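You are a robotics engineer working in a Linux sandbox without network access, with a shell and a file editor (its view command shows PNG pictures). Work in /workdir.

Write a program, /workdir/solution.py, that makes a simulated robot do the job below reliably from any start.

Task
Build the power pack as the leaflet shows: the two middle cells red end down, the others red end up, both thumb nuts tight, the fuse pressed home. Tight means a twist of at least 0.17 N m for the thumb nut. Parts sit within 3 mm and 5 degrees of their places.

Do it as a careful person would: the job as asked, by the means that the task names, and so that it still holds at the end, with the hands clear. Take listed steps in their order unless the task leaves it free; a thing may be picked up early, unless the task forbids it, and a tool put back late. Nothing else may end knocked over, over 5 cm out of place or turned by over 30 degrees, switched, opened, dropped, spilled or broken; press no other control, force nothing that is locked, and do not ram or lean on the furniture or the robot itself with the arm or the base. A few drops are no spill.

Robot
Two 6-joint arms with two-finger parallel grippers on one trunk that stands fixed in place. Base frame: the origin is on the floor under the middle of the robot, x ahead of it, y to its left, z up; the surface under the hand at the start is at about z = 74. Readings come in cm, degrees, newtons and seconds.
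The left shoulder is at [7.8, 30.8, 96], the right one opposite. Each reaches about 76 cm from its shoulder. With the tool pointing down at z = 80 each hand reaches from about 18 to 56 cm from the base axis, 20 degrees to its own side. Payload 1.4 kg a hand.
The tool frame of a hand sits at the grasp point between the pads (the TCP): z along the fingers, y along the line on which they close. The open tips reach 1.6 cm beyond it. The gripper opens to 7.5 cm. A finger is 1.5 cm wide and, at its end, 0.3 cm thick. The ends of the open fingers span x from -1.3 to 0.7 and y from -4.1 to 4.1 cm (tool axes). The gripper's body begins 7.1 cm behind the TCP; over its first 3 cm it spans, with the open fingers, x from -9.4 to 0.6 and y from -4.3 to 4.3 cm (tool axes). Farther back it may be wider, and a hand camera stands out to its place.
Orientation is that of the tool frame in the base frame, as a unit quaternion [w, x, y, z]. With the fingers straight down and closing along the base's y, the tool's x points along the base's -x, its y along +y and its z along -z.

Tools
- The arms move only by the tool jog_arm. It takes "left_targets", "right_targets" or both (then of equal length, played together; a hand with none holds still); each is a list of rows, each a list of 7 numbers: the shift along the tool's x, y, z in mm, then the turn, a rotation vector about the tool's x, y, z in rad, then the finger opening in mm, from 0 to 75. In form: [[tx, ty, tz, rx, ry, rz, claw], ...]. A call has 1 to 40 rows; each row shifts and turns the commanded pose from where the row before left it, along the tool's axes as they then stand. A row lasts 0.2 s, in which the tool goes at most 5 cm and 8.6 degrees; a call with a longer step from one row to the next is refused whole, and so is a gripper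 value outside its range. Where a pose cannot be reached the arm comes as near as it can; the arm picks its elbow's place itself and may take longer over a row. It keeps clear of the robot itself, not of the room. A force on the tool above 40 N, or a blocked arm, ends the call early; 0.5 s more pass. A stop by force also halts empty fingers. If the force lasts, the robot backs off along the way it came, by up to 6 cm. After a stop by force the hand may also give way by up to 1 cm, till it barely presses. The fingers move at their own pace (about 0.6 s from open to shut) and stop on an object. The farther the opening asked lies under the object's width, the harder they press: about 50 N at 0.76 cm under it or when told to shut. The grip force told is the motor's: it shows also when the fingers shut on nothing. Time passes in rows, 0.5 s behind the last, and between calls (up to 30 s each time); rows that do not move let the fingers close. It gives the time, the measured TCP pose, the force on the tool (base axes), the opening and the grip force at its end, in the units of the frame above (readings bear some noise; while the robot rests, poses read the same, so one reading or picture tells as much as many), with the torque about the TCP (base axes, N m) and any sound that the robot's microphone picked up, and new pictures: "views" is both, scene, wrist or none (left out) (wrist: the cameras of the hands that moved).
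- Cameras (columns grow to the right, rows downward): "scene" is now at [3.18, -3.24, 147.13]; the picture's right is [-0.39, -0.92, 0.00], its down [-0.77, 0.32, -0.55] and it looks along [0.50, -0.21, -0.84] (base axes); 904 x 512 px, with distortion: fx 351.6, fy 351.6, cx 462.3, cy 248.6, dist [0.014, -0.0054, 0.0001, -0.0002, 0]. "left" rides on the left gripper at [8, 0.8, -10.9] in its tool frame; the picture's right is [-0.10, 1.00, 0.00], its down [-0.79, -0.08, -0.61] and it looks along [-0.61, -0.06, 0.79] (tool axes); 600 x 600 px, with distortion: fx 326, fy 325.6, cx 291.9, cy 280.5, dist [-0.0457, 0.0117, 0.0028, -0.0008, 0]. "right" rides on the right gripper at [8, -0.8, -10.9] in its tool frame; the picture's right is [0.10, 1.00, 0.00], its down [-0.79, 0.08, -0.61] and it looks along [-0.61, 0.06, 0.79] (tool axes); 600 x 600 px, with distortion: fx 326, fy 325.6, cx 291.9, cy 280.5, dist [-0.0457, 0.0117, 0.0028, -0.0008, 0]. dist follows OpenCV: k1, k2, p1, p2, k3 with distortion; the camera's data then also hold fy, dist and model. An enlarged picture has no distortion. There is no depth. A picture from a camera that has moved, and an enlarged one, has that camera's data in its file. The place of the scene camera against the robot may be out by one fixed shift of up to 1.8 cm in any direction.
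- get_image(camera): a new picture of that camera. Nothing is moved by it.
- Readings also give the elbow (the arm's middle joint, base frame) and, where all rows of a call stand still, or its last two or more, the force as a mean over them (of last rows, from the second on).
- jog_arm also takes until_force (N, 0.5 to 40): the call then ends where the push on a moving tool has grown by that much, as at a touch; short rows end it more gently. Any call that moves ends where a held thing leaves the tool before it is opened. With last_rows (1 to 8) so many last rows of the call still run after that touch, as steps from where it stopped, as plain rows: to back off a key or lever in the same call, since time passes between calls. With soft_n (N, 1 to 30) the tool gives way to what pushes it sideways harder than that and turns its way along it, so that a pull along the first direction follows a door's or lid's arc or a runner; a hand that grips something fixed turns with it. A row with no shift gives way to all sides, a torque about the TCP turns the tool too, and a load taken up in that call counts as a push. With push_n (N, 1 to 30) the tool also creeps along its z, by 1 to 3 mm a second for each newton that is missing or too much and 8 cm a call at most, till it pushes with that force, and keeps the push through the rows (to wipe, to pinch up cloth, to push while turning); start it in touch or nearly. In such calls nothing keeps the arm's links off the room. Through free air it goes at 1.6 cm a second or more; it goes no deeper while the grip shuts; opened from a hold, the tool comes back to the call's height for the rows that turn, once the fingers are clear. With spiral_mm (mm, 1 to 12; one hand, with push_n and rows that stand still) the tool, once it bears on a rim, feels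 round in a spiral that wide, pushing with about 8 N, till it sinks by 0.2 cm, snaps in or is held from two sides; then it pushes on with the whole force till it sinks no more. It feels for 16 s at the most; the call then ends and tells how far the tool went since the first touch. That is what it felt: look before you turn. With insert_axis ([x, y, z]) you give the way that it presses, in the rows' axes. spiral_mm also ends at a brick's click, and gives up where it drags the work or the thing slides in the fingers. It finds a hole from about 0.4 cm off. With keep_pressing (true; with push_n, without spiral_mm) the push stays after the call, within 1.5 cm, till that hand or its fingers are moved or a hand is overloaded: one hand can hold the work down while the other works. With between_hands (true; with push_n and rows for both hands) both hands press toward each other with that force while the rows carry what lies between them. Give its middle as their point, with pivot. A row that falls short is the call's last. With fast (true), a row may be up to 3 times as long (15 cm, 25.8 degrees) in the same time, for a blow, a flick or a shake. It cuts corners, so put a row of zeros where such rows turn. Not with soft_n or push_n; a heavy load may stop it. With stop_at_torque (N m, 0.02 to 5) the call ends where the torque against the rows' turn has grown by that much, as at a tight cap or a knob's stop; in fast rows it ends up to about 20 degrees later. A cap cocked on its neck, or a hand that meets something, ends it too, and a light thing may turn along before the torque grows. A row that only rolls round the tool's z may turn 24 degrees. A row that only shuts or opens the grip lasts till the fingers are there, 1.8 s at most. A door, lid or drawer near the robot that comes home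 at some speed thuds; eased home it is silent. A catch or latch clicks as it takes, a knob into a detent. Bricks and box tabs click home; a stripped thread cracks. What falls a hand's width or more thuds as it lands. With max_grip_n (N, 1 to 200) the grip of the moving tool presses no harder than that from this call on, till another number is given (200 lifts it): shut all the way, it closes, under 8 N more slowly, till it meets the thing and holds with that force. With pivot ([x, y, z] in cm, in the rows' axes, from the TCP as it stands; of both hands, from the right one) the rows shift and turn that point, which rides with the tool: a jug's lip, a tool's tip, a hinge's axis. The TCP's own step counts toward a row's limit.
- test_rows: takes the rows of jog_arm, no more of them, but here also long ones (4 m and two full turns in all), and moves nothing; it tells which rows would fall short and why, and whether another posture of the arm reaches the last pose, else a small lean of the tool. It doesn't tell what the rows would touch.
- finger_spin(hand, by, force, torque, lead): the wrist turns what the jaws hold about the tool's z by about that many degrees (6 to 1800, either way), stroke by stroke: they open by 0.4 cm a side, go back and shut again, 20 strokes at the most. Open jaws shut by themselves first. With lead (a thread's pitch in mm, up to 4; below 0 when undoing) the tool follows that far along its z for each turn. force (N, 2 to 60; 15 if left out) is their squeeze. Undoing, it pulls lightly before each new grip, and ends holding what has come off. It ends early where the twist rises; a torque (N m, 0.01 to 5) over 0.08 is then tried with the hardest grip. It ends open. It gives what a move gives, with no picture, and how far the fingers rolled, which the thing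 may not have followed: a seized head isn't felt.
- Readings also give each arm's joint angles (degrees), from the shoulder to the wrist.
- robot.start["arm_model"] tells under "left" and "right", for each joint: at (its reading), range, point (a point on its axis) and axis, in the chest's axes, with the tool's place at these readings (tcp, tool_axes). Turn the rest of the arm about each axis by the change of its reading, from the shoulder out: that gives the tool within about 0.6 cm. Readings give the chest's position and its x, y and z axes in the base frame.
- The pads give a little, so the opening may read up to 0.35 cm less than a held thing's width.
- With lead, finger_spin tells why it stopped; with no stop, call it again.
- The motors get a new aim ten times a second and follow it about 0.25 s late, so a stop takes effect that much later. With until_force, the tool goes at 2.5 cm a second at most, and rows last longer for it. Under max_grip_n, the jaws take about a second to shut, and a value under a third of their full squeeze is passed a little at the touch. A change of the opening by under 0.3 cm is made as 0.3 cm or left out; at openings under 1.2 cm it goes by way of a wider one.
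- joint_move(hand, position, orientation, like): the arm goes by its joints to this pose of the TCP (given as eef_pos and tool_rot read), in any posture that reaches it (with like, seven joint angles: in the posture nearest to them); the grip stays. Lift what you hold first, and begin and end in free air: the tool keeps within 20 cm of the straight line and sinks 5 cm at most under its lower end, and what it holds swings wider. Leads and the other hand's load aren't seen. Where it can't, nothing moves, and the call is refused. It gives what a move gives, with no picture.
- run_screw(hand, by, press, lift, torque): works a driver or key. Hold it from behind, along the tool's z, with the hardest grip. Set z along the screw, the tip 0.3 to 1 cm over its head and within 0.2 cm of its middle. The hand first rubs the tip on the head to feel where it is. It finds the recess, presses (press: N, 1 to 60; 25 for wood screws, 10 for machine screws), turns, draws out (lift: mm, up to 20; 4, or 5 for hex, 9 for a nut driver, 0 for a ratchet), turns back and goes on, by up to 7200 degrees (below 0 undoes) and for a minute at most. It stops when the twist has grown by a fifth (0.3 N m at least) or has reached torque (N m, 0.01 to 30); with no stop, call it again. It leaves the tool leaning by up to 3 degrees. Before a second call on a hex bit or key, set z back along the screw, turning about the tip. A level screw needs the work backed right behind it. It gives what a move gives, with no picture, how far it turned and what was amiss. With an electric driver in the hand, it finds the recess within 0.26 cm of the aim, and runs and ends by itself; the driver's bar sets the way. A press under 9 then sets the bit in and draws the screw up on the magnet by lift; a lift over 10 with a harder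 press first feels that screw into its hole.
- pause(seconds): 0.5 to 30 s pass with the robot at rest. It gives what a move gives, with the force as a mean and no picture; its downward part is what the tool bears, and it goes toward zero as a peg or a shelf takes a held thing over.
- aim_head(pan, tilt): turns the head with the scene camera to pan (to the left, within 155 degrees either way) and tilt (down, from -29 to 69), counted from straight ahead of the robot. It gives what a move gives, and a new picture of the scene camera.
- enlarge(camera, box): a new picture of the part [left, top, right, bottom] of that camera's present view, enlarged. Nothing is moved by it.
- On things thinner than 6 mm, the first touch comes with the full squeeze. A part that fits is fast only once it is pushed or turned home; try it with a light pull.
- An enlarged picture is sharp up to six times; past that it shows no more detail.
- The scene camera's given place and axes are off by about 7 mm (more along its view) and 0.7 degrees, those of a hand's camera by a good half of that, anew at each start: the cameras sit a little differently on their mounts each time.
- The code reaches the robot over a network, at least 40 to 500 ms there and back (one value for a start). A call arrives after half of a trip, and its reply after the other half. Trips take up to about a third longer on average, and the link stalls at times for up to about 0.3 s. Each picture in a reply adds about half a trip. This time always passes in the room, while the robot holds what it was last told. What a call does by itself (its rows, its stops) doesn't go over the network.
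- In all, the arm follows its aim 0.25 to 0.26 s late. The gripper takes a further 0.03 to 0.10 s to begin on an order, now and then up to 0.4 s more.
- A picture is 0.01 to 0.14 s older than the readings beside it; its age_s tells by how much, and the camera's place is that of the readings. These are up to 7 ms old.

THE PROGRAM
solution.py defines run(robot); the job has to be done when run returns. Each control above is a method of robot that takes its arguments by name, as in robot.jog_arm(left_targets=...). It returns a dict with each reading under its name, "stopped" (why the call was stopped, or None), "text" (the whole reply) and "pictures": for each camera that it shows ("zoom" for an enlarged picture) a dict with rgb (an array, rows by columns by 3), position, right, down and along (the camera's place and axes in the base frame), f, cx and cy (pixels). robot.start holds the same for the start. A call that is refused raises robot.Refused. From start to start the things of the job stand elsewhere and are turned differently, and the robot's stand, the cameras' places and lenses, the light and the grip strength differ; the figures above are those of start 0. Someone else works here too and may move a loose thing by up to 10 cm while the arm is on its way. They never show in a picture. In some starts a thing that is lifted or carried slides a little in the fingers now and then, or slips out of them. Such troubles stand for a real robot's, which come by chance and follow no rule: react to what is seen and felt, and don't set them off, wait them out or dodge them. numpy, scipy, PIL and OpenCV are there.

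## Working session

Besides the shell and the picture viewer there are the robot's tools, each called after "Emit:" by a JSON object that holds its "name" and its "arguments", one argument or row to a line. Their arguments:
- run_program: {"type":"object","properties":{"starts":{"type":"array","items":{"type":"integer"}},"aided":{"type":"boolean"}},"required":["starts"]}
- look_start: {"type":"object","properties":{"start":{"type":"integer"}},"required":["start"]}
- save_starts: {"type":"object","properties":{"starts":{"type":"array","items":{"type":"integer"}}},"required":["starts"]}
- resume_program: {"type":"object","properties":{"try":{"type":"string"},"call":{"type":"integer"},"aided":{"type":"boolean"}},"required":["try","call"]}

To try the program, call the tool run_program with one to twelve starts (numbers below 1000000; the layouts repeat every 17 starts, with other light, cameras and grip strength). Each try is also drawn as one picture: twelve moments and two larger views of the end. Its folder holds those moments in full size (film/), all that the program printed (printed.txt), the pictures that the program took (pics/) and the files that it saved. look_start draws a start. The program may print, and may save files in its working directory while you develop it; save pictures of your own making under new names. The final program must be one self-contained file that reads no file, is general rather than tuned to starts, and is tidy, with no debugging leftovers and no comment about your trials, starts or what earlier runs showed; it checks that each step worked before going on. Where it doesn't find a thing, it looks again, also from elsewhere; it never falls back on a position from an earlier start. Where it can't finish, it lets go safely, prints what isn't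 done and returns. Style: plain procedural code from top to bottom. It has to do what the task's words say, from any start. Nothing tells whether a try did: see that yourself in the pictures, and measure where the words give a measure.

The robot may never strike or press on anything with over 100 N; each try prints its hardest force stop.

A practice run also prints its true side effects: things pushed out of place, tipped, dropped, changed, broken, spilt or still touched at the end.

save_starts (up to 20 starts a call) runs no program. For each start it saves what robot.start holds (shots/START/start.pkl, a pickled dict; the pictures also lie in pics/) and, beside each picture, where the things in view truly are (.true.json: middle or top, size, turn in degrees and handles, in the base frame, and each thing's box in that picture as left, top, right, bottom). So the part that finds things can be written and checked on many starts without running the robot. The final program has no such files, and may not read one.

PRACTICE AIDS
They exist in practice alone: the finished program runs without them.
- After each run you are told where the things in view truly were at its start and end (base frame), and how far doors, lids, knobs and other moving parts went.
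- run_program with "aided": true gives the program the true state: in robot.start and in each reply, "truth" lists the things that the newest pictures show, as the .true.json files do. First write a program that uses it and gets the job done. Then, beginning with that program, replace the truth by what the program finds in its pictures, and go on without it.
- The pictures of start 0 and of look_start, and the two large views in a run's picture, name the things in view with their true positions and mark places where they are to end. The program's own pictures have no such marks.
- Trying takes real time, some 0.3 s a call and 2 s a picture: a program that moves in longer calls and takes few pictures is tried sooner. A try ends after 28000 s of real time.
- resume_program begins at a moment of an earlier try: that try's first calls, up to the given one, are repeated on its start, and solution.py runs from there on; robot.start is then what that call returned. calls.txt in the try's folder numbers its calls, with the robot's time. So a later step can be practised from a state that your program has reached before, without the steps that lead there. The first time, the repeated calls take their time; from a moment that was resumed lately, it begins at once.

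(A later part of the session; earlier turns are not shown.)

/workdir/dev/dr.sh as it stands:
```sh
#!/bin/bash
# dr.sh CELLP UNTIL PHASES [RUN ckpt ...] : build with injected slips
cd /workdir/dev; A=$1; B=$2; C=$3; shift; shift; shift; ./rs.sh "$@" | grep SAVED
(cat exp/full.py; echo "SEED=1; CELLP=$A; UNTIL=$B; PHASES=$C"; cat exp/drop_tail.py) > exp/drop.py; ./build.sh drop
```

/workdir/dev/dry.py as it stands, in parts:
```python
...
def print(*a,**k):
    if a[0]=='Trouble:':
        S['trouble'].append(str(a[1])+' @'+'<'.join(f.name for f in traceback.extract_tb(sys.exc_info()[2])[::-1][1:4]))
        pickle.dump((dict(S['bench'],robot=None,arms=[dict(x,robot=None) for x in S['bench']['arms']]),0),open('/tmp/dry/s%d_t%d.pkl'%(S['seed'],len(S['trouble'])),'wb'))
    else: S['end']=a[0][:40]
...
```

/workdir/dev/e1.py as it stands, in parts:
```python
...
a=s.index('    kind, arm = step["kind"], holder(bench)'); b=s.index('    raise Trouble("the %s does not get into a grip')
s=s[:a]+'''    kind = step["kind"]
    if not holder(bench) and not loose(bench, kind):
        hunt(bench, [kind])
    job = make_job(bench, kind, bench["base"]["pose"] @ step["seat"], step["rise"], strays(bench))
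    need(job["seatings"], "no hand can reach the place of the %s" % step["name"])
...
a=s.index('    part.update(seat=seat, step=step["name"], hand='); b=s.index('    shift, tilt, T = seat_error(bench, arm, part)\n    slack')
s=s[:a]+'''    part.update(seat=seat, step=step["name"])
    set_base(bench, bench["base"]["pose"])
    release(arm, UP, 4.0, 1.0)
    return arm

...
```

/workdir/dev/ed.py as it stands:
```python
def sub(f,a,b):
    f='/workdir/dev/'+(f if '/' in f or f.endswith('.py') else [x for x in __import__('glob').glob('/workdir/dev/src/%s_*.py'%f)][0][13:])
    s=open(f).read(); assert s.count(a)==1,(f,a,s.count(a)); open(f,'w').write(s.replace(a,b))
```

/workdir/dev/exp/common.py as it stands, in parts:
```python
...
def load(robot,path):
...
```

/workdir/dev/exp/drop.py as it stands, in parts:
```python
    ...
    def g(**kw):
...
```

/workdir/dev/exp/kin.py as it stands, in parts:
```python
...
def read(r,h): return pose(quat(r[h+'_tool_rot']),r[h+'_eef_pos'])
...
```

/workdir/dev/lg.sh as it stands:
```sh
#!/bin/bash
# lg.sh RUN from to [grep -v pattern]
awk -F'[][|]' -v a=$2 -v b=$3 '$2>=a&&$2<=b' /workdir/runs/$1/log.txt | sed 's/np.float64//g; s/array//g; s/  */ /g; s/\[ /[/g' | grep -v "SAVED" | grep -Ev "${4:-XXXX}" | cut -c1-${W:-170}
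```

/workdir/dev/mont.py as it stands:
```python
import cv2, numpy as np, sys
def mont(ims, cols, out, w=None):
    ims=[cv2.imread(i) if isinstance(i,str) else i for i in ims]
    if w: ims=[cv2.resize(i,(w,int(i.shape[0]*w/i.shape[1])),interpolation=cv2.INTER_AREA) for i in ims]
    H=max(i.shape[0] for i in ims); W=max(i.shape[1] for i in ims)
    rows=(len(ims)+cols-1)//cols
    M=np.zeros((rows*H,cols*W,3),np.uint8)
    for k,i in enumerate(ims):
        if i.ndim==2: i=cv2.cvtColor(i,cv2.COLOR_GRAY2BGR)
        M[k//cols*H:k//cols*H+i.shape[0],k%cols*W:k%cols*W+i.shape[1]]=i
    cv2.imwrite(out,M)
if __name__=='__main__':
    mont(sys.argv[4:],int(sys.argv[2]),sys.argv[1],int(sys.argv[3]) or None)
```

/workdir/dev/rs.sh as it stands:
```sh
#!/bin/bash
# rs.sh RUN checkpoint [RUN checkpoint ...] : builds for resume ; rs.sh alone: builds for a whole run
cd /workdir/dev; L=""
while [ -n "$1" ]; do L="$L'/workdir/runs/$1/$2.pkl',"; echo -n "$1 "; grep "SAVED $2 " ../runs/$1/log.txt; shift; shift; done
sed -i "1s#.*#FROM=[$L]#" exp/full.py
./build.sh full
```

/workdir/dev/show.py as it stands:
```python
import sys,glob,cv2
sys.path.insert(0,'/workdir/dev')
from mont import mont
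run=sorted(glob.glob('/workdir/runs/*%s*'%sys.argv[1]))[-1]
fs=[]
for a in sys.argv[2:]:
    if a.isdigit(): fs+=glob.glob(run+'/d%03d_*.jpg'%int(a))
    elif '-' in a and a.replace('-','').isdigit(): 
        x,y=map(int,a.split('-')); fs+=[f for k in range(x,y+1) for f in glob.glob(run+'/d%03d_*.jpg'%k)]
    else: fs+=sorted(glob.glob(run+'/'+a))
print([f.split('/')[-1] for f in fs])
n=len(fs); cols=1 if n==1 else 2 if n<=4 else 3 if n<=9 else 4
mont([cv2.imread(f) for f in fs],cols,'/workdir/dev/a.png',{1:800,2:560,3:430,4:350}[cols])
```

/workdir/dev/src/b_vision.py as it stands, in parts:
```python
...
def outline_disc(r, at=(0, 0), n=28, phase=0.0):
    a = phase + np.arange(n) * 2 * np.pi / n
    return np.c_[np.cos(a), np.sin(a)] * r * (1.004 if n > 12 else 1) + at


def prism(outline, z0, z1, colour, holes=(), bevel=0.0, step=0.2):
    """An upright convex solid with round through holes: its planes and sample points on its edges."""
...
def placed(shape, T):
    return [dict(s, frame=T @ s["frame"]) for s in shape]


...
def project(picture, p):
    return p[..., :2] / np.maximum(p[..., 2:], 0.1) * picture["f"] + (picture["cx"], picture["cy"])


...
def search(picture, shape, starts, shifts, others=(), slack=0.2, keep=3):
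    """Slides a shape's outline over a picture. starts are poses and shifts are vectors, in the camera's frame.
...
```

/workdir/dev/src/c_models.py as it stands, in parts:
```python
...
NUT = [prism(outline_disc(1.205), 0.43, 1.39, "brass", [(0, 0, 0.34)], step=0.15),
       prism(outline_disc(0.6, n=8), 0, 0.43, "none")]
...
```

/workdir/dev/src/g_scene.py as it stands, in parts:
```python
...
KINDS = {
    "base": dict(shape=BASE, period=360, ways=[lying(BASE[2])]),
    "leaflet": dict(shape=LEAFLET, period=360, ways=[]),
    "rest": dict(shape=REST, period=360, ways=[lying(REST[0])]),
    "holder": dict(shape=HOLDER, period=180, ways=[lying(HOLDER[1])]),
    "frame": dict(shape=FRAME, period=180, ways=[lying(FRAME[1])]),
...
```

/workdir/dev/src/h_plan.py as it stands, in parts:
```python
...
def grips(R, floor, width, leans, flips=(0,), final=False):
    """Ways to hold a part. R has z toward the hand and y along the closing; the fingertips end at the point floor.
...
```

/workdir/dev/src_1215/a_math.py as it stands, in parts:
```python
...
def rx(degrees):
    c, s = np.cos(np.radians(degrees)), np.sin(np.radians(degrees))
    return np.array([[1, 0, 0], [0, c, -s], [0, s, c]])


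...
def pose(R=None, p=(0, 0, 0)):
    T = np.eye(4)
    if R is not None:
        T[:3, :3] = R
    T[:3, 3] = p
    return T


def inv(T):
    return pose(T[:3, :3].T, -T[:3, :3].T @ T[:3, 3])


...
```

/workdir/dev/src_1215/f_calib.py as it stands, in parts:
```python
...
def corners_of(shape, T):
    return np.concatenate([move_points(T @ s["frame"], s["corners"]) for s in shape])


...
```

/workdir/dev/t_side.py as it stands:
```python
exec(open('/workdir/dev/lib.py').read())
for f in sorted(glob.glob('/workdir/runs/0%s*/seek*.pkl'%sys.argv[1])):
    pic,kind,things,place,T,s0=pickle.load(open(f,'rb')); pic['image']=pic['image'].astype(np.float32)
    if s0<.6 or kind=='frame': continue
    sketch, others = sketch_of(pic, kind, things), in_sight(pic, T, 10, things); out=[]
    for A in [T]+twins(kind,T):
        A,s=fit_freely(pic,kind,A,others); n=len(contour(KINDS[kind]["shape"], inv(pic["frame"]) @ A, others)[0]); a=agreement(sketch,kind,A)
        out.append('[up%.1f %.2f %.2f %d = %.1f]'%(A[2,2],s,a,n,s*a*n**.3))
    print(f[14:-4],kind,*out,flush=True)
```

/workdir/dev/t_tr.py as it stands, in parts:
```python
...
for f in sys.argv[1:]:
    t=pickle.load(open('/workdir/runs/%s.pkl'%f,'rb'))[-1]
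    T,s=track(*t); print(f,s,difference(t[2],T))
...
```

```bash
cd /workdir/dev; python3 - <<'EOF'
from ed import sub
sub('h','flat[2, 2] ** 2 < 0.5 else 1, 15)','flat[2, 2] ** 2 < 0.9 else 1, 15)')
sub('h','2.38, (0, 15, 30, -15), (0, 180))]','2.38, (0, 15, -15), (0, 180))]')
EOF
export OMP_NUM_THREADS=1; KS=[11] timeout 400 python3 dry_drop.py 300-315 -v | cut -c1-200; W=200 ./lg.sh 050_start11 920 1040 "trim|pack score|TEXT|renew|locate (fuse|holder|rest)|swing|nut left|  hold |clear|survey|found" | head -40; ls ../runs/050_start11/t[0-9]*; grep "SAVED s1" ../runs/050_start11/log.txt
```

```text
300 thumb nut 2 way 0 gap 3.0 OK  Rnu0. [] 1s
301 thumb nut 2 way 1 gap 2.6 OK  Lnu20 Rnu-10. [] 2s
302 thumb nut 2 way 4 gap 1.8 OK  Lnu0v Rnu0. [] 3s
303 thumb nut 2 way 2 gap 2.7 OK  Rnu15v Rnu10. [] 3s
304 thumb nut 2 way 4 gap 3.0 OK  DRAGl[-3.  0.] DRAGl[ 3. -0.] DRAGl[-3.  0.] DRAGl[-3.  0.] DRAGl[-3.  0.] DRAG ['drag nut', 'the nut does not get into a grip that fits its place @place_part<seat_']
305 thumb nut 2 way 1 gap 3.0 OK  Lnu0 Rnu-10. [] 2s
306 thumb nut 2 way 4 gap 3.0 OK  Rnu0v Rnu0. [] 1s
307 thumb nut 2 way 5 gap 3.0 OK  Rnu15v Rnu10. [] 3s
308 thumb nut 2 way 3 gap 0.2 OK  DRAGr[3. 1.] Lnu0v Rnu0. ['drag nut'] 3s
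309 thumb nut 2 way 3 gap 3.0 OK  Rnu0v Lnu0. [] 2s
310 thumb nut 2 way 0 gap 3.0 OK  Rnu20. [] 0s
311 thumb nut 2 way 2 gap 0.5 OK  DRAGl[5. 2.] Lnu0. ['drag nut'] 2s
312 thumb nut 2 way 0 gap 2.5 OK  Rnu20. [] 0s
313 thumb nut 2 way 1 gap 3.0 OK  Lnu20 Rnu-10. [] 2s
314 thumb nut 2 way 2 gap 0.3 OK  Lnu15v Rnu0. [] 4s
315 thumb nut 2 way 3 gap 0.1 OK  DRAGl[ 6. -5.] Rnu0v Rnu0. ['drag nut'] 3s
16 of 16
[920|2122] locate nut True [0.67, 0.37] moved [-0.05 0.11 0.01] turn [1.08 -0.29 -0.87] at [38.88 -15.59 83.97]
[927|2139] locate nut True [0.57, 0.24, 0.57] moved [2.95 4.62 0.06] turn [-1.28 0.73 -0.26] at [38.69 -15.6 84.03]
[927|2139] > drag nut
[929|2143] locate nut True [0.7] moved [0.17 0.04 -0.07] turn [1.16 -0.53 -0.86] at [38.85 -15.56 83.96]
[936|2159] locate nut True [0.57, 0.4, 0.4] moved [3.01 4.59 0.05] turn [-1.27 1.12 0.04] at [38.68 -15.58 84. ]
[936|2159] > drag nut
[938|2164] locate nut True [0.7] moved [0.15 0.07 -0.01] turn [1.25 -1.03 -0.69] at [38.82 -15.51 83.99]
[945|2180] locate nut False [0.51, 0.16] moved [0. 0. 0.] turn [0. 0. 0.] at [35.59 -20.08 83.99]
[945|2180] TROUBLE the nut is not where it was
[945|2180] at find_again < drag < take < fetch < place_part < seat_part < persist
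[960|2203] SEEK nut near [47.6 -21.6 76. ] score 0.58 [49.3 -23. 74.9] up [0.31 -0.19 0.93] cpu 1 TRUE []
[964|2214] SEEK nut near [48.2 -9.6 74. ] score 0.77 [39.6 -14.2 83.3] up [0.98 0.06 -0.2 ] cpu 2 TRUE [[44.5, -6.9, 83.3]]
[966|2222] SEEK nut near [39.6 -14.2 83.3] score 0.73 [39.3 -14.6 84.2] up [0.55 0.84 -0. ] cpu 2 TRUE [[38.6, -14.8, 83.7], [44.5, -6.9, 83.3]]
[966|2222] SIZE nut [39.6 -14.2 83.3] to [39.33 -14.39 83.64] up [0.55 0.84 -0. ] TRUE [[38.6, -14.8, 83.7]]
[966|2222] > drag nut
[968|2227] locate nut True [0.69] moved [0.02 -0.4 0.26] turn [1.27 0.99 1.5 ] at [38.86 -15.54 83.9 ]
[975|2244] locate nut False [0.53, 0.18, 0.2, 0.3] moved [0. 0. 0.] turn [0. 0. 0.] at [35.79 -20.23 83.9 ]
[975|2244] TROUBLE the nut is not where it was
[975|2244] at find_again < drag < take < fetch < place_part < seat_part < persist
[991|2268] SEEK nut near [48.9 -22.8 74. ] score 0.53 [39.6 -14.7 83.5] up [0.57 0.82 -0.06] cpu 1 TRUE []
[992|2268] SEEK nut near [47.6 -21.5 76. ] score 0.68 [49.2 -22.8 75.2] up [0.53 -0.38 0.75] cpu 1 TRUE []
[994|2282] SEEK nut near [49.2 -22.8 75.2] score 0.03 [50.7 -23.5 75.3] up [0.48 -0.46 0.74] cpu 1 TRUE []
[994|2282] SIZE nut [49.2 -22.8 75.2] to [49.23 -22.83 75.18] up [0.53 -0.38 0.75] TRUE []
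[998|2287] SEEK nut near [48.1 -9.4 74. ] score 0.80 [39.6 -14.1 83.3] up [0.98 0.06 -0.21] cpu 1 TRUE [[44.5, -6.9, 83.3]]
[1000|2295] SEEK nut near [39.6 -14.1 83.3] score 0.73 [39.3 -14.6 84.2] up [0.54 0.84 -0.01] cpu 2 TRUE [[38.6, -14.8, 83.7], [44.5, -6.9, 83.3]]
[1000|2295] SIZE nut [39.6 -14.1 83.3] to [39.33 -14.44 83.66] up [0.54 0.84 -0.01] TRUE [[38.6, -14.8, 83.7]]
[1000|2295] > drag nut
[1002|2301] locate nut True [0.73, 0.72] moved [0.02 -0.28 0.22] turn [2.2 -0.26 2.19] at [38.86 -15.47 83.89]
[1009|2317] locate nut False [0.53, 0.54, 0.29, 0.13] moved [0. 0. 0.] turn [0. 0. 0.] at [35.77 -20.13 83.89]
[1009|2317] TROUBLE the nut is not where it was
[1009|2317] at find_again < drag < take < fetch < place_part < seat_part < persist
[1024|2340] SEEK nut near [47.5 -21.7 76. ] score 0.54 [41. -16.2 82.3] up [-0.76 -0.61 0.21] cpu 1 TRUE []
[1028|2350] SEEK nut near [48.1 -9.5 74. ] score 0.81 [39.6 -14.1 83.3] up [0.97 0.05 -0.24] cpu 1 TRUE [[44.5, -6.9, 83.3]]
[1030|2358] SEEK nut near [39.6 -14.1 83.3] score 0.72 [39.3 -14.6 84.2] up [0.55 0.84 -0.01] cpu 2 TRUE [[38.6, -14.8, 83.7], [44.5, -6.9, 83.3]]
[1030|2358] SIZE nut [39.6 -14.1 83.3] to [39.32 -14.42 83.69] up [0.55 0.84 -0.01] TRUE [[38.6, -14.8, 83.7]]
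[1030|2358] > drag nut
[1032|2364] locate nut True [0.7, 0.71] moved [0.02 -0.27 0.23] turn [1.81 0.43 3.61] at [38.84 -15.43 83.93]
[1039|2380] locate nut False [0.51, 0.51, 0.13, 0.3] moved [0. 0. 0.] turn [0. 0. 0.] at [35.71 -20.08 83.93]
[1039|2380] TROUBLE the nut is not where it was
[1039|2380] at find_again < drag < take < fetch < place_part < seat_part < persist
../runs/050_start11/t1009.pkl
../runs/050_start11/t1039.pkl
../runs/050_start11/t430.pkl
../runs/050_start11/t466.pkl
../runs/050_start11/t497.pkl
../runs/050_start11/t553.pkl
../runs/050_start11/t861.pkl
../runs/050_start11/t945.pkl
../runs/050_start11/t975.pkl
[450|1046] SAVED s10 call 450
[535|1255] SAVED s11 call 535
[595|1384] SAVED s12 call 595
[778|1826] SAVED s13 call 778
```

```bash
cd /workdir/dev; python3 - <<'EOF'
from ed import sub
sub('h','cost=g["cost"] + 1) for g in grips(rx(55)','cost=g["cost"] + 2) for g in grips(rx(55)')
EOF
./dr.sh 0 99 "'low'" 050_start11 t861 051_start12 t445
```

```text
050_start11 [861|1992] SAVED t861 call 861
051_start12 [445|1015] SAVED t445 call 445
2728 /workdir/solution.py
```

Emit:
{"name": "resume_program", "arguments": {
  "try": "050_start11",
  "call": 861,
  "aided": true
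}}

```text
start 11: the program ran to its end; ended at 2232 s after 113 calls; force stops 0; side effects: none; picture: runs/052_start11/film.png
truly, at the start (base frame, cm): pack base middle [55.7, 0.2, 78.9], turned -167.0 degrees; cell middle [64.0, 22.8, 77.2], turned -36.0 degrees; cell middle [57.3, 16.6, 77.6], turned -98.0 degrees; cell middle [56.6, 12.0, 77.6], turned -98.0 degrees; cell middle [52.6, 21.9, 77.6], turned -98.0 degrees; cell middle [51.9, 17.3, 77.6], turned -98.0 degrees; cell middle [37.3, -0.4, 77.2], turned 151.0 degrees; spacer frame middle [40.7, 14.6, 74.4], turned -93.0 degrees; wide contact cap middle [44.6, -20.4, 74.6], turned 151.0 degrees; narrow contact cap middle [61.6, -13.4, 74.6], turned 8.0 degrees; protection board middle [43.7, -32.9, 75.4], turned -72.0 degrees; thumb nut middle [33.7, -24.3, 74.7], turned 82.0 degrees; thumb nut middle [38.2, -6.4, 74.7], turned -63.0 degrees; fuse middle [48.3, -16.4, 74.4], turned 114.0 degrees; blue plug middle [38.1, 41.5, 74.6], turned -90.0 degrees; white plug middle [37.9, 37.0, 74.6], turned -90.0 degrees
truly, at the end (base frame, cm): pack base middle [39.0, -8.5, 78.9], turned -164.0 degrees; cell middle [36.9, -10.9, 78.5], turned -73.0 degrees; cell middle [42.1, -9.4, 78.5], turned 106.0 degrees; cell middle [39.5, -10.1, 78.5], turned 92.0 degrees; spacer frame middle [39.0, -8.5, 80.6], turned -164.0 degrees; wide contact cap middle [40.3, -8.1, 81.7], turned 15.0 degrees; narrow contact cap middle [36.5, -9.3, 81.7], turned 16.0 degrees; protection board middle [36.9, -20.9, 75.5], turned -116.0 degrees; thumb nut middle [33.6, -10.1, 83.9], turned 68.0 degrees; thumb nut middle [44.4, -7.0, 83.3], turned -124.0 degrees; board rest middle [54.6, -22.8,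 75.0], turned -89.0 degrees; blue plug middle [38.1, 41.5, 74.6], turned -90.0 degrees; white plug middle [37.9, 37.0, 74.6], turned -90.0 degrees; purple plug middle [38.1, 32.5, 74.5], turned -90.0 degrees; pink plug middle [38.1, 28.0, 74.5], turned -90.0 degrees; cell holder middle [54.3, 16.8, 74.8], turned -99.0 degrees
[2080] T: the base is not where it was
[2106] T: the base is not where it was
[2203] T: the base is not where it was
[2232] T: the base is not where it was
sist2(bench,action,*d)
  File "solution.py", line 2677, in persist
    log('==',action.__name__,d and d[0]['name']); ok=_persist(bench,action,*d)
                                                     ~~~~~~~~^^^^^^^^^^^^^^^^^
  File "solution.py", line 2461, in persist
    clear_hands(bench)
    ~~~~~~~~~~~^^^^^^^
  File "solution.py", line 2697, in clear_hands
    if DBG['troubles']>4: raise RuntimeError('given up')
                          ^^^^^^^^^^^^^^^^^^^^^^^^^^^^^^
RuntimeError: given up
```

Emit:
{"name": "resume_program", "arguments": {
  "try": "051_start12",
  "call": 445,
  "aided": true
}}

```text
start 12: the program ran to its end; ended at 1417 s after 172 calls; force stops 0; side effects: bp nut is still touched; picture: runs/053_start12/film.png
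truly, at the start (base frame, cm): pack base middle [46.6, -2.9, 78.9], turned -95.0 degrees; cell middle [59.2, 20.4, 77.2], turned -17.0 degrees; cell middle [50.8, 16.9, 77.6], turned -60.0 degrees; cell middle [58.1, 2.8, 77.2], turned -175.0 degrees; cell middle [43.8, 18.3, 77.6], turned -60.0 degrees; cell middle [46.1, 14.3, 77.6], turned -60.0 degrees; cell middle [35.0, 3.2, 77.2], turned -18.0 degrees; spacer frame middle [33.0, 17.9, 74.4], turned -99.0 degrees; wide contact cap middle [36.8, -23.0, 74.6], turned -159.0 degrees; narrow contact cap middle [57.3, -2.8, 74.6], turned 3.0 degrees; protection board middle [50.8, -23.0, 75.9], turned 164.0 degrees; thumb nut middle [30.7, -12.0, 74.7], turned 113.0 degrees; thumb nut middle [35.8, -13.3, 74.7], turned 83.0 degrees; fuse middle [39.6, -35.6, 74.4], turned -25.0 degrees; blue plug middle [33.1, 41.5, 74.6], turned -90.0 degrees; white plug middle [32.9, 37.0, 74.6], turned -90.0 degrees
truly, at the end (base frame, cm): pack base middle [39.4, -8.8, 78.9], turned -140.0 degrees; cell middle [38.4, -11.9, 78.5], turned -63.0 degrees; cell middle [40.3, -5.8, 78.5], turned 39.0 degrees; cell middle [36.2, -9.2, 78.5], turned 88.0 degrees; cell middle [38.3, -7.5, 78.5], turned -108.0 degrees; cell middle [42.5, -8.4, 78.5], turned 126.0 degrees; cell middle [40.5, -10.1, 78.5], turned -16.0 degrees; spacer frame middle [39.4, -8.8, 80.6], turned -140.0 degrees; wide contact cap middle [40.4, -8.0, 81.7], turned -140.0 degrees; narrow contact cap middle [37.3, -10.6, 81.7], turned 40.0 degrees; protection board middle [39.3, -8.9, 82.4], turned -140.0 degrees; thumb nut middle [29.8, 0.3, 74.7], turned -52.0 degrees; thumb nut middle [43.7, -5.2, 83.3], turned 126.0 degrees; board rest middle [48.6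, -24.7, 75.0], turned -81.0 degrees; cell holder middle [48.3, 15.7, 74.8], turned -60.0 degrees; blue plug middle [33.1, 41.5, 74.6], turned -90.0 degrees
[1195] INJECT down nut row 6 of 11 [43.4 -4.5 86.6]
[1196] T: something has slipped out of the right hand
[1333] T: the nut is not seen on its rod
[1360] T: the nut is not seen on its rod
[1386] T: the nut is not seen on its rod
[1417] T: the fingers did not shut on the nut
sist2(bench,action,*d)
  File "solution.py", line 2677, in persist
    log('==',action.__name__,d and d[0]['name']); ok=_persist(bench,action,*d)
                                                     ~~~~~~~~^^^^^^^^^^^^^^^^^
  File "solution.py", line 2461, in persist
    clear_hands(bench)
    ~~~~~~~~~~~^^^^^^^
  File "solution.py", line 2697, in clear_hands
    if DBG['troubles']>4: raise RuntimeError('given up')
                          ^^^^^^^^^^^^^^^^^^^^^^^^^^^^^^
RuntimeError: given up
```

```bash
cd /workdir/dev; W=200 ./lg.sh 052_start11 861 925 "trim|TEXT|renew|locate (fuse|holder|rest)|  hold |clear|survey|found" | head -40; echo; W=200 ./lg.sh 053_start12 480 700 "trim|TEXT|renew|locate (fuse|holder|rest)|  hold |clear|survey|found" | cut -c1-180 | head -70
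```

```text
[877|2016] SEEK fuse near [51. -16.1 74.5] score 0.38 [48.9 -16.5 74.6] up [-0.89 -0.46 -0.01] cpu 2 TRUE [[48.8, -17.1, 74.4]]
[878|2016] SEEK fuse near [48.3 -11.4 76. ] score 0.54 [37.9 -6.4 84.3] up [-0.93 -0.35 -0.12] cpu 2 TRUE [[48.8, -17.1, 74.4]]
[879|2016] SEEK nut near [47.5 2.6 74. ] score 0.97 [47.2 2.6 75. ] up [0.02 0.01 1. ] cpu 1 TRUE [[47.5, 2.1, 74.7]]
[882|2034] SEEK nut near [47.2 2.6 75. ] score 1.00 [47.9 2.5 75. ] up [0. -0.02 1. ] cpu 1 TRUE [[47.5, 2.1, 74.7]]
[882|2034] SIZE nut [47.2 2.6 75. ] to [47.89 2.44 74.92] up [0. -0.02 1. ] TRUE [[47.5, 2.1, 74.7]]
[887|2044] SEEK fuse near [50.7 -15.9 74.5] score 0.86 [49.3 -16.6 74.4] up [-0.89 -0.45 -0.03] cpu 1 TRUE [[48.8, -17.1, 74.4]]
[889|2051] SEEK fuse near [49.3 -16.6 74.4] score 0.58 [48.3 -17.2 74.6] up [0.89 0.45 0.01] cpu 2 TRUE [[48.8, -17.1, 74.4]]
[889|2051] SIZE fuse [49.3 -16.6 74.4] to [49.28 -16.62 74.35] up [-0.89 -0.45 -0.03] TRUE [[48.8, -17.1, 74.4]]
[889|2051] == seat_part thumb nut 2
[889|2051] > pick_up nut left
[893|2064] locate nut True [0.98] moved [-0.1 -0.07 -0.03] turn [-0.84 0.83 -0.56] at [47.79 2.38 74.19]
[897|2073] grasp left nut lean 10 miss [-0.25 0.07 -0.17 0.12 -0.41 -0.08] w 2.14 q [-33. 66. 53. 52. 0. -0.]
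[899|2076] hold nut score [0.93, 0.99] change [0.02 0.02 -0. 0. -0.28 -0.06] vs grip [-0.22 0.02 -0.17 0. -0.69 -0.06] w 2.14
[901|2080] hold nut score [0.86, 0.9] change [0. -0. -0. 0. -0. -0.] vs grip [-0.22 0.02 -0.17 0. -0.69 -0.06] w 2.14
[901|2080] pack score [0.4, 0.4, 0.14] change [0. 0. 0. 0. 0. 0.]
[901|2080] TROUBLE the base is not where it was
[901|2080] at see_pack < see_pack < sight < bring < place_part < seat_part < persist
[914|2106] hold nut score [0.11, 0.88] change [0.09 -0. 0.15 0.09 -0.91 -0.04] vs grip [-0.13 0.01 -0.02 0.1 -1.6 -0.1 ] w 2.14
[914|2106] pack score [0.39, 0.39] change [0. 0. 0. 0. 0. 0.]
[914|2106] TROUBLE the base is not where it was
[914|2106] at see_pack < see_pack < sight < bring < place_part < seat_part < persist
[925|2120] > put_down left

[484|1133] hold board score [0.9, 0.95] change [0.03 0.02 0.04 -0.04 -1.15 0.17] vs grip [0.08 0.02 0.1 -0.04 -0.98 0.17] w 3.33
[484|1133] pack score [0.88] change [0.21 0.03 -0.2 0.16 -0.88 0.12]
[487|1140] hold board score [0.98] change [-0. -0. 0. -0. -0. 0.] vs grip [0.08 0.02 0.1 -0.04 -0.98 0.17] w 3.33
[487|1140] pack score [0.93] change [-0.09 0.09 0.07 -0.1 0.21 -0.11]
[489|1143] hold board score [0.97] change [-0. -0. -0. -0. 0. 0.] vs grip [0.08 0.02 0.1 -0.04 -0.98 0.17] w 3.33
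[489|1143] pack score [0.94] change [-0. -0.01 0. 0.07 -0.01 -0.05]
[491|1147] hold board score [0.97] change [-0. 0. 0. 0. -0. -0.] vs grip [0.08 0.02 0.1 -0.04 -0.98 0.17] w 3.33
[491|1147] pack score [0.93] change [0.03 -0.02 -0.01 -0.02 -0.05 0.08]
[492|1150] ENTER board [0 0] True [0.1 -0.14 2.16 -0.18 -0.83 0.27] [-1.3, -1.6, -1.1]
[494|1155] SINK True [-0.1 -0.03 0.01 -0.15 -0.09 -0.07] [1.8, 1.0, 1.0]
[497|1158] pack score [0.83] change [-0.07 -0.02 0.05 -0.51 -0.31 0.09]
[497|1158] SEAT board [-0.01 0.02 -0. ] tilt 0.7 [0.83, 0.97, 0.97, 1.0, 1.0, 0.72]
[497|1158] == seat_part thumb nut 1
[497|1158] > pick_up nut right
[500|1168] locate nut True [0.97] moved [0.12 -0.04 0.03] turn [-0.24 -0.07 -1.01] at [30.12 6.08 74.34]
[505|1179] grasp right nut lean 10 miss [-0.16 -0.15 -0.07 -0. -0.22 0.11] w 2.29 q [57. 48. 87. 36. -5. -31.]
[507|1181] hold nut score [0.78, 0.96] change [0.03 0.04 0. 0.11 -0.27 -0.06] vs grip [-0.13 0.04 -0.07 0.11 -0.49 -0.06] w 2.29
[509|1187] hold nut score [0.97] change [0. 0. 0. -0. -0. -0.] vs grip [-0.13 0.04 -0.07 0.11 -0.49 -0.06] w 2.29
[509|1187] pack score [0.83] change [-0.12 -0.06 -0. 0.36 0.71 -0.09]
[511|1192] SOUND thud
[513|1195] INJECT down nut row 6 of 11 [43.4 -4.5 86.6]
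[514|1196] TROUBLE something has slipped out of the right hand
[514|1196] at drive < hover < enter < enter < place_part < seat_part < persist
[526|1210] locate nut True [0.8, 0.79, 0.66, 0.69, 0.66, 0.63, 0.64, 0.62, 0.65, 0.68] moved [0.18 -0.14 -0.08] turn [-0.06 0.23 -7.17] at [29.17 -0.08 73.99]
[531|1220] SEEK nut near [49.4 3.1 74. ] score 0.83 [49.4 3.2 74.7] up [0.03 -0.01 1. ] cpu 1 TRUE [[50.5, 3.6, 74.7]]
[534|1233] SEEK nut near [49.4 3.2 74.7] score 0.87 [50. 3.2 74.5] up [0.01 -0.02 1. ] cpu 1 TRUE [[50.5, 3.6, 74.7]]
[534|1233] SIZE nut [49.4 3.2 74.7] to [49.99 3.01 74.3 ] up [0.01 -0.02 1. ] TRUE [[50.5, 3.6, 74.7]]
[534|1233] > pick_up nut left
[537|1242] locate nut True [0.86] moved [-0.26 -0.2 0.07] turn [-1.4 0.5 0.37] at [49.72 2.83 73.67]
[539|1246] grasp left nut lean 20 miss [-0.03 0.02 0.19 -0.15 -0.49 -0.18] w 2.29 q [-33. 60. 65. 40. -12. -39.]
[541|1249] hold nut score [0.59, 0.75, 0.74, 0.7, 0.7, 0.76] change [0.02 -0.01 0.1 0.08 -2.74 -0.05] vs grip [-0.02 -0.01 0.28 0.08 -3.23 -0.05] w 2.29
[543|1253] hold nut score [0.66, 0.67, 0.67, 0.66, 0.65, 0.61] change [0. -0. 0. 0. -0. 0.] vs grip [-0.02 -0.01 0.28 0.08 -3.23 -0.05] w 2.29
[543|1253] pack score [0.76] change [0.02 0.08 -0.07 1.22 -0.12 -0.77]
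[546|1259] hold nut score [0.65, 0.67, 0.58, 0.65, 0.63, 0.5] change [0. 0. 0. -0. 0. -0.] vs grip [-0.02 -0.01 0.28 0.08 -3.23 -0.05] w 2.29
[546|1259] pack score [0.64] change [0.24 -0.03 0.04 -0.34 0.18 -0.01]
[548|1263] hold nut score [0.65, 0.63, 0.62, 0.62, 0.61, 0.62] change [0. 0. 0. 0. -0. 0.] vs grip [-0.02 -0.01 0.28 0.08 -3.23 -0.05] w 2.29
[548|1263] pack score [0.66] change [-0.14 0. 0.02 0.1 -0.03 0.31]
[550|1266] hold nut score [0.59, 0.65, 0.58, 0.66, 0.51, 0.57] change [-0.03 -0.02 0.13 -0.02 -1.81 0.01] vs grip [-0.06 -0.03 0.41 0.07 -5.04 -0.03] w 2.29
[550|1266] pack score [0.65] change [0.2 0. -0.02 -0.12 -0.07 -0.38]
[552|1270] hold nut score [0.7, 0.71] change [-0. 0. 0. 0. 0. 0.] vs grip [-0.06 -0.03 0.41 0.07 -5.04 -0.03] w 2.29
[552|1270] pack score [0.66] change [-0.04 0. 0.01 0.05 0.02 0.17]
[554|1274] hold nut score [0.68, 0.69, 0.66, 0.57, 0.68, 0.65] change [0. 0. 0. -0. 0. -0.] vs grip [-0.06 -0.03 0.41 0.07 -5.04 -0.03] w 2.29
[554|1274] pack score [0.66] change [-0.07 -0.04 -0.01 -0.06 0.06 0.1 ]
[555|1277] ENTER thumb nut 1 [0 0] True [0.07 -0.05 0.28 1.16 0.78 -0.16] [0.4, -1.0, 0.4]
[556|1279] SINK True [-0.03 0.08 -0.06 0.28 0.21 -0.16] [-7.6, 6.7, -2.9]
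[559|1283] pack score [0.67, 0.68, 0.33] change [-0.05 0.08 -0.07 0.37 0.1 -0.11]
[559|1283] SEAT nut [0.16 -0.17 -0.74] tilt 1.1 [0.67, 0.68, 0.33, 0.54, 0.35]
[559|1283] == g thumb nut 1
[559|1283] > tighten thumb nut 1
[562|1296] pack score [0.66, 0.66, 0.34, 0.37] change [-0.06 -0.02 0.01 -1.06 0.01 0.62]
[562|1296] nut left -0.305 [38.59 -9.27] -140.1 []
[563|1300] swing [192. 192.] P 0.0 at 192.4 w 3.89 off [0.17 0.11 0.3 ] [1.9, 1.5, -0.1] T -0.02
[564|1302] swing [192. 192.] P 0.0 at 192.4 w 3.89 off [0.16 0.15 0.04] [-1.2, -2.3, -0.5] T -0.02
[566|1306] swing [192. 222.] P 6 at 222.0 w 2.15 off [0.1 0.04 0.14] [1.1, 1.2, 5.2] T 0.02
[567|1309] swing [222. 252.] P 6 at 251.7 w 2.15 off [0.15 0.13 0.17] [-5.9, -5.1, 4.2] T 0.1
[568|1312] swing [252. 282.] P 6 at 281.9 w 2.15 off [0.25 0.01 0.15] [-3.2, -1.4, 4.7] T 0.02
[569|1315] swing [282. 312.] P 6 at 311.9 w 2.15 off [0.22 -0.02 0.11] [0.6, 0.3, 5.1] T 0.0
[570|1318] swing [312. 342.] P 6 at 341.8 w 2.15 off [0.18 -0.09 0.14] [-2.3, -0.9, 4.4] T 0.07
[571|1321] swing [342. 372.] P 6 at 371.9 w 2.15 off [0.13 -0.09 0.17] [-2.9, -1.5, 3.0] T 0.02
[572|1324] swing [372. 402.] P 6 at 401.7 w 2.15 off [0.05 -0.03 0.17] [1.8, 1.8, 5.6] T 0.06
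[573|1326] swing [402. 416.] P 6 at 415.8 w 2.15 off [0.04 -0.04 0.19] [-2.0, -1.1, 4.2] T 0.05
[575|1333] swing [416. 192.] P 0.0 at 192.3 w 3.85 off [0.21 -0.12 0.02] [3.1, 1.6, -0.2] T -0.05
[576|1333] pack score [0.63, 0.64, 0.33, 0.3] change [-0. -0. 0. -0.01 0.07 0. ]
[576|1333] TROUBLE the nut is not seen on its rod
[576|1333] at see_nut < see_nut < tighten < persist
[587|1350] locate nut True [0.78, 0.8, 0.64, 0.69, 0.64, 0.64, 0.7, 0.63, 0.66, 0.66] moved [0.17 -0.13 -0.07] turn [-0.14 0.32 3.22] at [29.16 -0.07 74. ]
[587|1350] > tighten thumb nut 1
[589|1360] pack score [0.68, 0.68, 0.34] change [0.03 0.01 -0.03 0.14 -0.13 0.17]
[589|1360] TROUBLE the nut is not seen on its rod
[589|1360] at see_nut < see_nut < tighten < persist
```

```bash
cd /workdir/dev; cat > t_flip.py <<'EOF'
exec(open('/workdir/dev/lib.py').read())
ims=[]
for f in sys.argv[1:]:
    pic,kind,things,place,T,s=pickle.load(open('/workdir/runs/%s.pkl'%f,'rb'))
    pic['image']=pic['image'].astype(np.float32)
    if T is None: continue
    A=inv(pic['frame'])@T
    uv=project(pic,corners_of(KINDS[kind]['shape'],A)); a=np.maximum(uv.min(0)-20,0).astype(int); b=(uv.max(0)+20).astype(int)
    im=np.ascontiguousarray(pic['image'][a[1]:b[1],a[0]:b[0],::-1].clip(0,255).astype(np.uint8))
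    im=cv2.resize(im,None,fx=280/max(im.shape),fy=280/max(im.shape),interpolation=cv2.INTER_CUBIC)
    cv2.putText(im,'%s %.2f up%.1f'%(f[-7:],s,T[2,2]),(3,15),0,.5,(0,255,255),1)
    ims.append(im)
mont(ims,4,'a.png',280)
EOF
python3 t_flip.py 053_start12/seek531 053_start12/seek534 052_start11/seek879 052_start11/seek882 050_start11/seek569 050_start11/seek572 051_start12/seek462 051_start12/seek468; cp a.png b.png; python3 show.py 053 'd*_537.jpg' 'd*_541.jpg' 'd*_500.jpg' 'd*_559.jpg'
```

```text
['d016_537.jpg', 'd017_541.jpg', 'd010_500.jpg', 'd024_559.jpg']
```

View /workdir/dev/b.png

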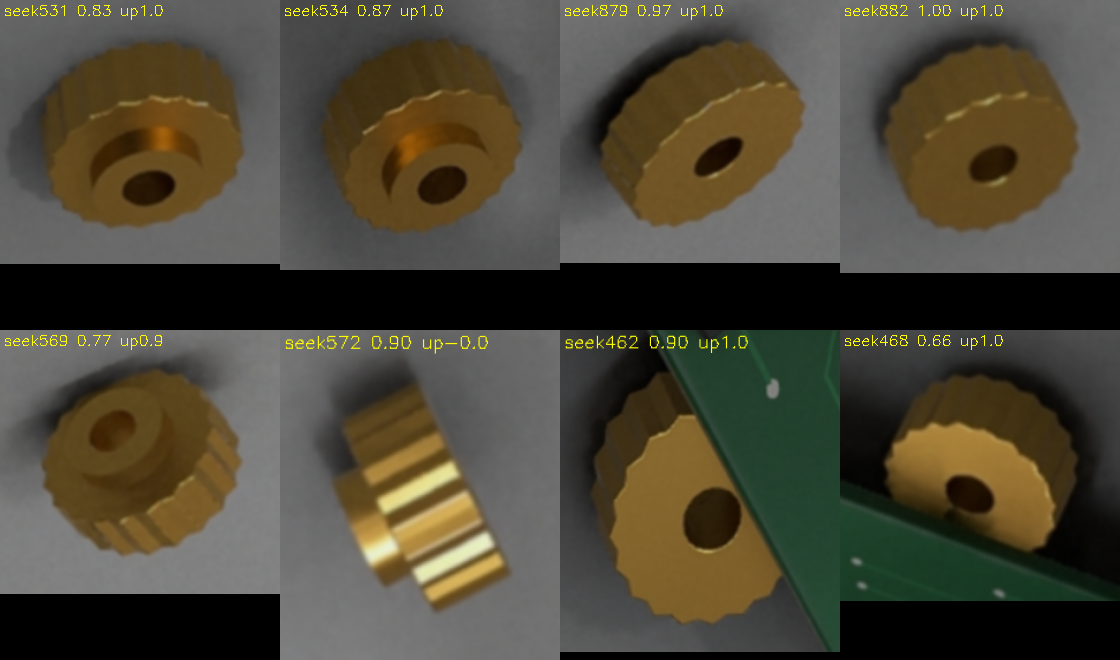

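View /workdir/dev/a.png

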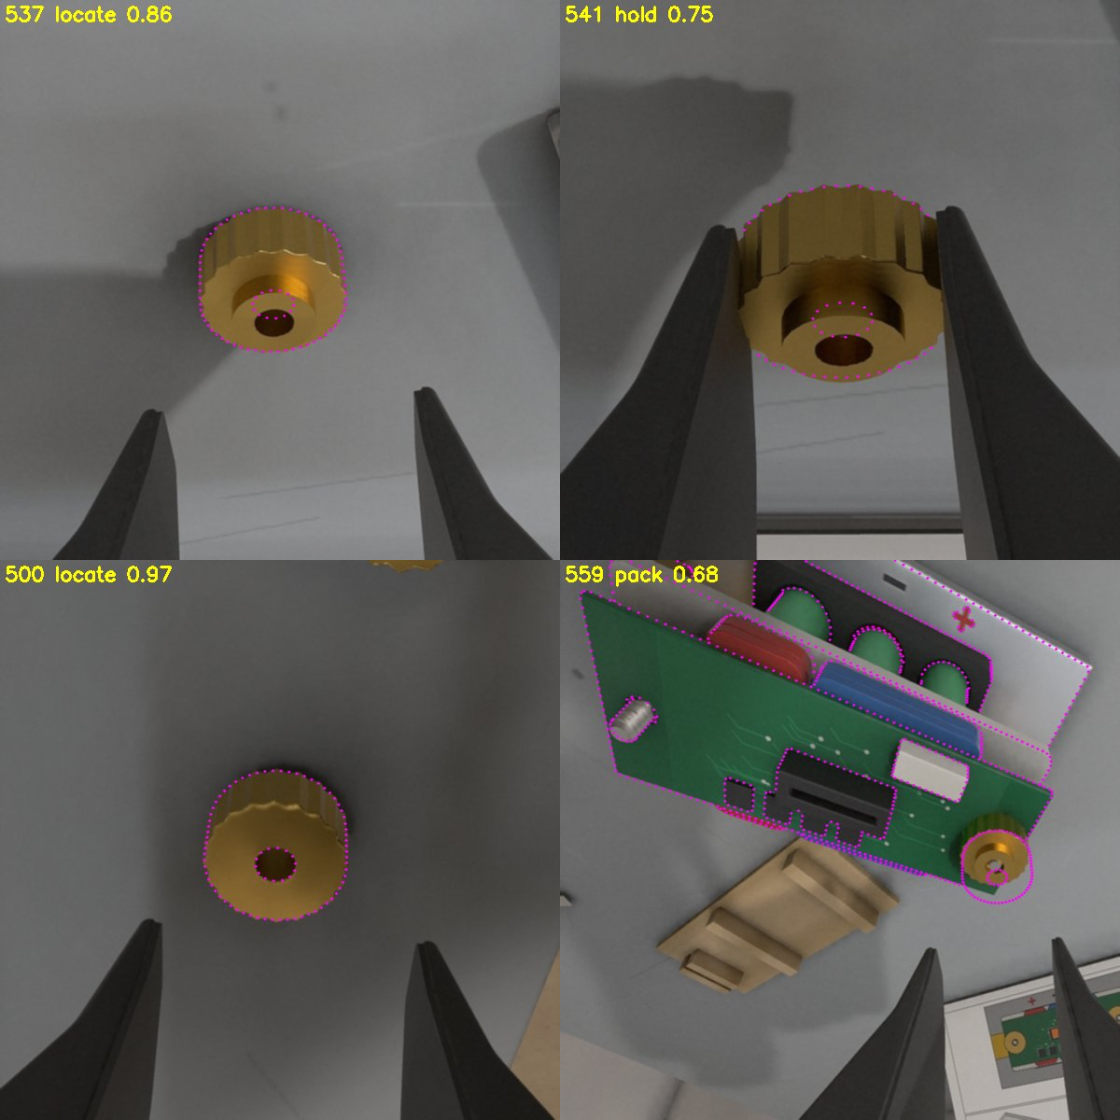

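```bash
cd /workdir/dev; python3 - <<'EOF'
from ed import sub
sub('c','''NUT = [prism(outline_disc(1.205), 0.43, 1.39, "brass", [(0, 0, 0.34)], step=0.15),
       prism(outline_disc(0.6, n=8), 0, 0.43, "none")]''','''NUT = [prism(outline_disc(1.205), 0.43, 1.39, "brass", [(0, 0, 0.34)], step=0.15)]
NUT += placed([prism(outline_disc(0.68, n=16), -0.43, 0, "brass", [(0, 0, 0.34)], step=0.15)], pose(rx(180)))''')
EOF
grep -n "def body_of" -A 10 src/e_arm.py | head -12; grep -n '\["corners"\]' src/*.py | cut -c1-150; sed -i 's/if s0<.6 or kind==.frame.: continue/if s0<.6 or kind!="nut": continue/' t_side.py; python3 t_side.py 5; grep -h " SEAT " ../runs/04*/log.txt ../runs/03[5-9]*/log.txt | python3 -c "
import sys,re,collections,numpy as np
d=collections.defaultdict(list)
for l in sys.stdin:
    m=re.search(r'SEAT (.*?) \[(.*?)\] tilt (\S+)',l); d[m[1]].append([*map(float,m[2].split()),float(m[3])])
for k,v in d.items():
    v=np.array(v); print(k,len(v),'z',np.sort(v[:,2])[[0,1,2,-3,-2,-1]],'xy',np.sort(np.hypot(*v[:,:2].T))[-3:].round(2),'tilt',np.sort(v[:,3])[-3:])
"
```

```text
186:def body_of(solids):
187-    """Solids gathered for distance tests."""
188-    points, planes = [], []
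189-    for s in solids:
190-        edges = s["edges"][:, :3]
191-        points.append(move_points(s["frame"], edges[::1 + len(edges) // 110]))
192-        planes.append(s["planes"] * (1, 1, 1, -1) @ inv(s["frame"]))
193-    sizes = np.array([len(p) for p in planes])
194-    return dict(points=np.concatenate(points), planes=np.concatenate(planes), starts=np.cumsum(sizes) - sizes)
195-
196-
src/f_calib.py:9:    return np.concatenate([move_points(T @ s["frame"], s["corners"]) for s in shape])
src/f_calib.py:46:        corners = move_points(s["frame"], s["corners"])
src/g_scene.py:113:    corners, colour = move_points(way["pose"], solid["corners"]), solid["colour"]
src/h_plan.py:58:    return body_of([s for s in KINDS[kind]["shape"] if np.ptp(s["corners"][:, 2]) > 0.05])
src/j_build.py:33:    back, size = inv(bench["base"]["pose"]), BASE[0]["corners"].max(0)[:2] - 0.3
src/l_base.py:29:        return np.minimum.reduceat((abs((points - T[:2, 3]) @ T[:2, :2]) - BASE[0]["corners"].max(0)[:2]).max(1), firsts)
src/l_base.py:120:            footprint(move_points(T, prism(outline_box(8.15 + margin, 4.43 + margin), 0, 1, "none", step=9)["corners"]), bench["rese
050_start11/seek1000 nut [up0.2 0.53 0.86 86 = 1.7] [up-0.1 0.50 0.82 90 = 1.6]
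050_start11/seek1028 nut [up-0.3 0.56 0.82 70 = 1.6] [up0.3 0.66 0.78 60 = 1.7]
050_start11/seek1030 nut [up0.2 0.54 0.86 87 = 1.8] [up-0.0 0.51 0.81 86 = 1.6]
050_start11/seek569 nut [up0.9 0.78 0.97 82 = 2.8] [up-0.9 0.63 0.95 84 = 2.3]
050_start11/seek572 nut [up-0.0 0.96 0.92 94 = 3.5] [up0.0 0.54 0.60 88 = 1.2]
050_start11/seek877 nut [up0.0 0.51 0.70 94 = 1.4] [up0.3 0.32 0.64 83 = 0.8]
050_start11/seek882 nut [up-0.0 0.58 0.75 76 = 1.6] [up0.0 0.62 0.76 73 = 1.7]
050_start11/seek887 nut [up0.0 0.74 0.84 65 = 2.2] [up-0.1 0.68 0.84 66 = 2.0]
050_start11/seek889 nut [up-0.0 0.81 0.88 90 = 2.8] [up0.1 0.34 0.73 76 = 0.9]
050_start11/seek964 nut [up-0.4 0.59 0.82 70 = 1.7] [up0.4 0.63 0.80 60 = 1.7]
050_start11/seek966 nut [up0.2 0.50 0.86 84 = 1.6] [up-0.0 0.50 0.83 88 = 1.6]
050_start11/seek992 nut [up0.8 0.65 0.65 47 = 1.4] [up-0.6 0.50 0.61 44 = 1.0]
050_start11/seek998 nut [up-0.4 0.59 0.83 71 = 1.8] [up0.3 0.71 0.78 60 = 1.9]
051_start12/seek462 nut [up1.0 0.90 0.94 54 = 2.8] [up-1.0 0.74 0.90 51 = 2.2]
051_start12/seek468 nut [up1.0 0.64 0.76 82 = 1.8] [up-1.0 0.50 0.79 84 = 1.5]
052_start11/seek879 nut [up1.0 0.96 0.94 82 = 3.4] [up-1.0 0.74 0.93 86 = 2.6]
052_start11/seek882 nut [up1.0 0.99 0.95 82 = 3.6] [up-1.0 0.77 0.93 85 = 2.7]
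053_start12/seek531 nut [up1.0 0.84 0.96 82 = 3.0] [up-1.0 0.90 0.95 83 = 3.2]
053_start12/seek534 nut [up1.0 0.88 0.98 82 = 3.2] [up-1.0 0.93 0.98 84 = 3.5]
cell 101 z [-0.4  -0.35 -0.34  0.13  0.15  0.24] xy [0.28 0.36 0.42] tilt [4.1 4.1 4.2]
frame 16 z [-0.39 -0.37 -0.08  0.01  0.03  0.14] xy [0.18 0.21 0.22] tilt [1.  2.2 2.5]
wide cap 14 z [-0.04 -0.02 -0.02  0.05  0.07  0.07] xy [0.05 0.05 0.05] tilt [0.6 0.6 0.8]
narrow cap 12 z [-0.04 -0.03 -0.03  0.04  0.05  0.08] xy [0.05 0.05 0.1 ] tilt [0.9 1.  1.3]
board 12 z [-0.   -0.   -0.    0.03  0.03  0.05] xy [0.04 0.06 0.06] tilt [0.7 0.8 0.8]
nut 25 z [-0.14 -0.11 -0.07  0.15  0.15  0.16] xy [0.13 0.14 0.15] tilt [1.7 1.7 1.9]
fuse 12 z [0.05 0.06 0.07 0.12 0.12 0.13] xy [0.08 0.12 0.14] tilt [0.7 0.7 0.8]
```

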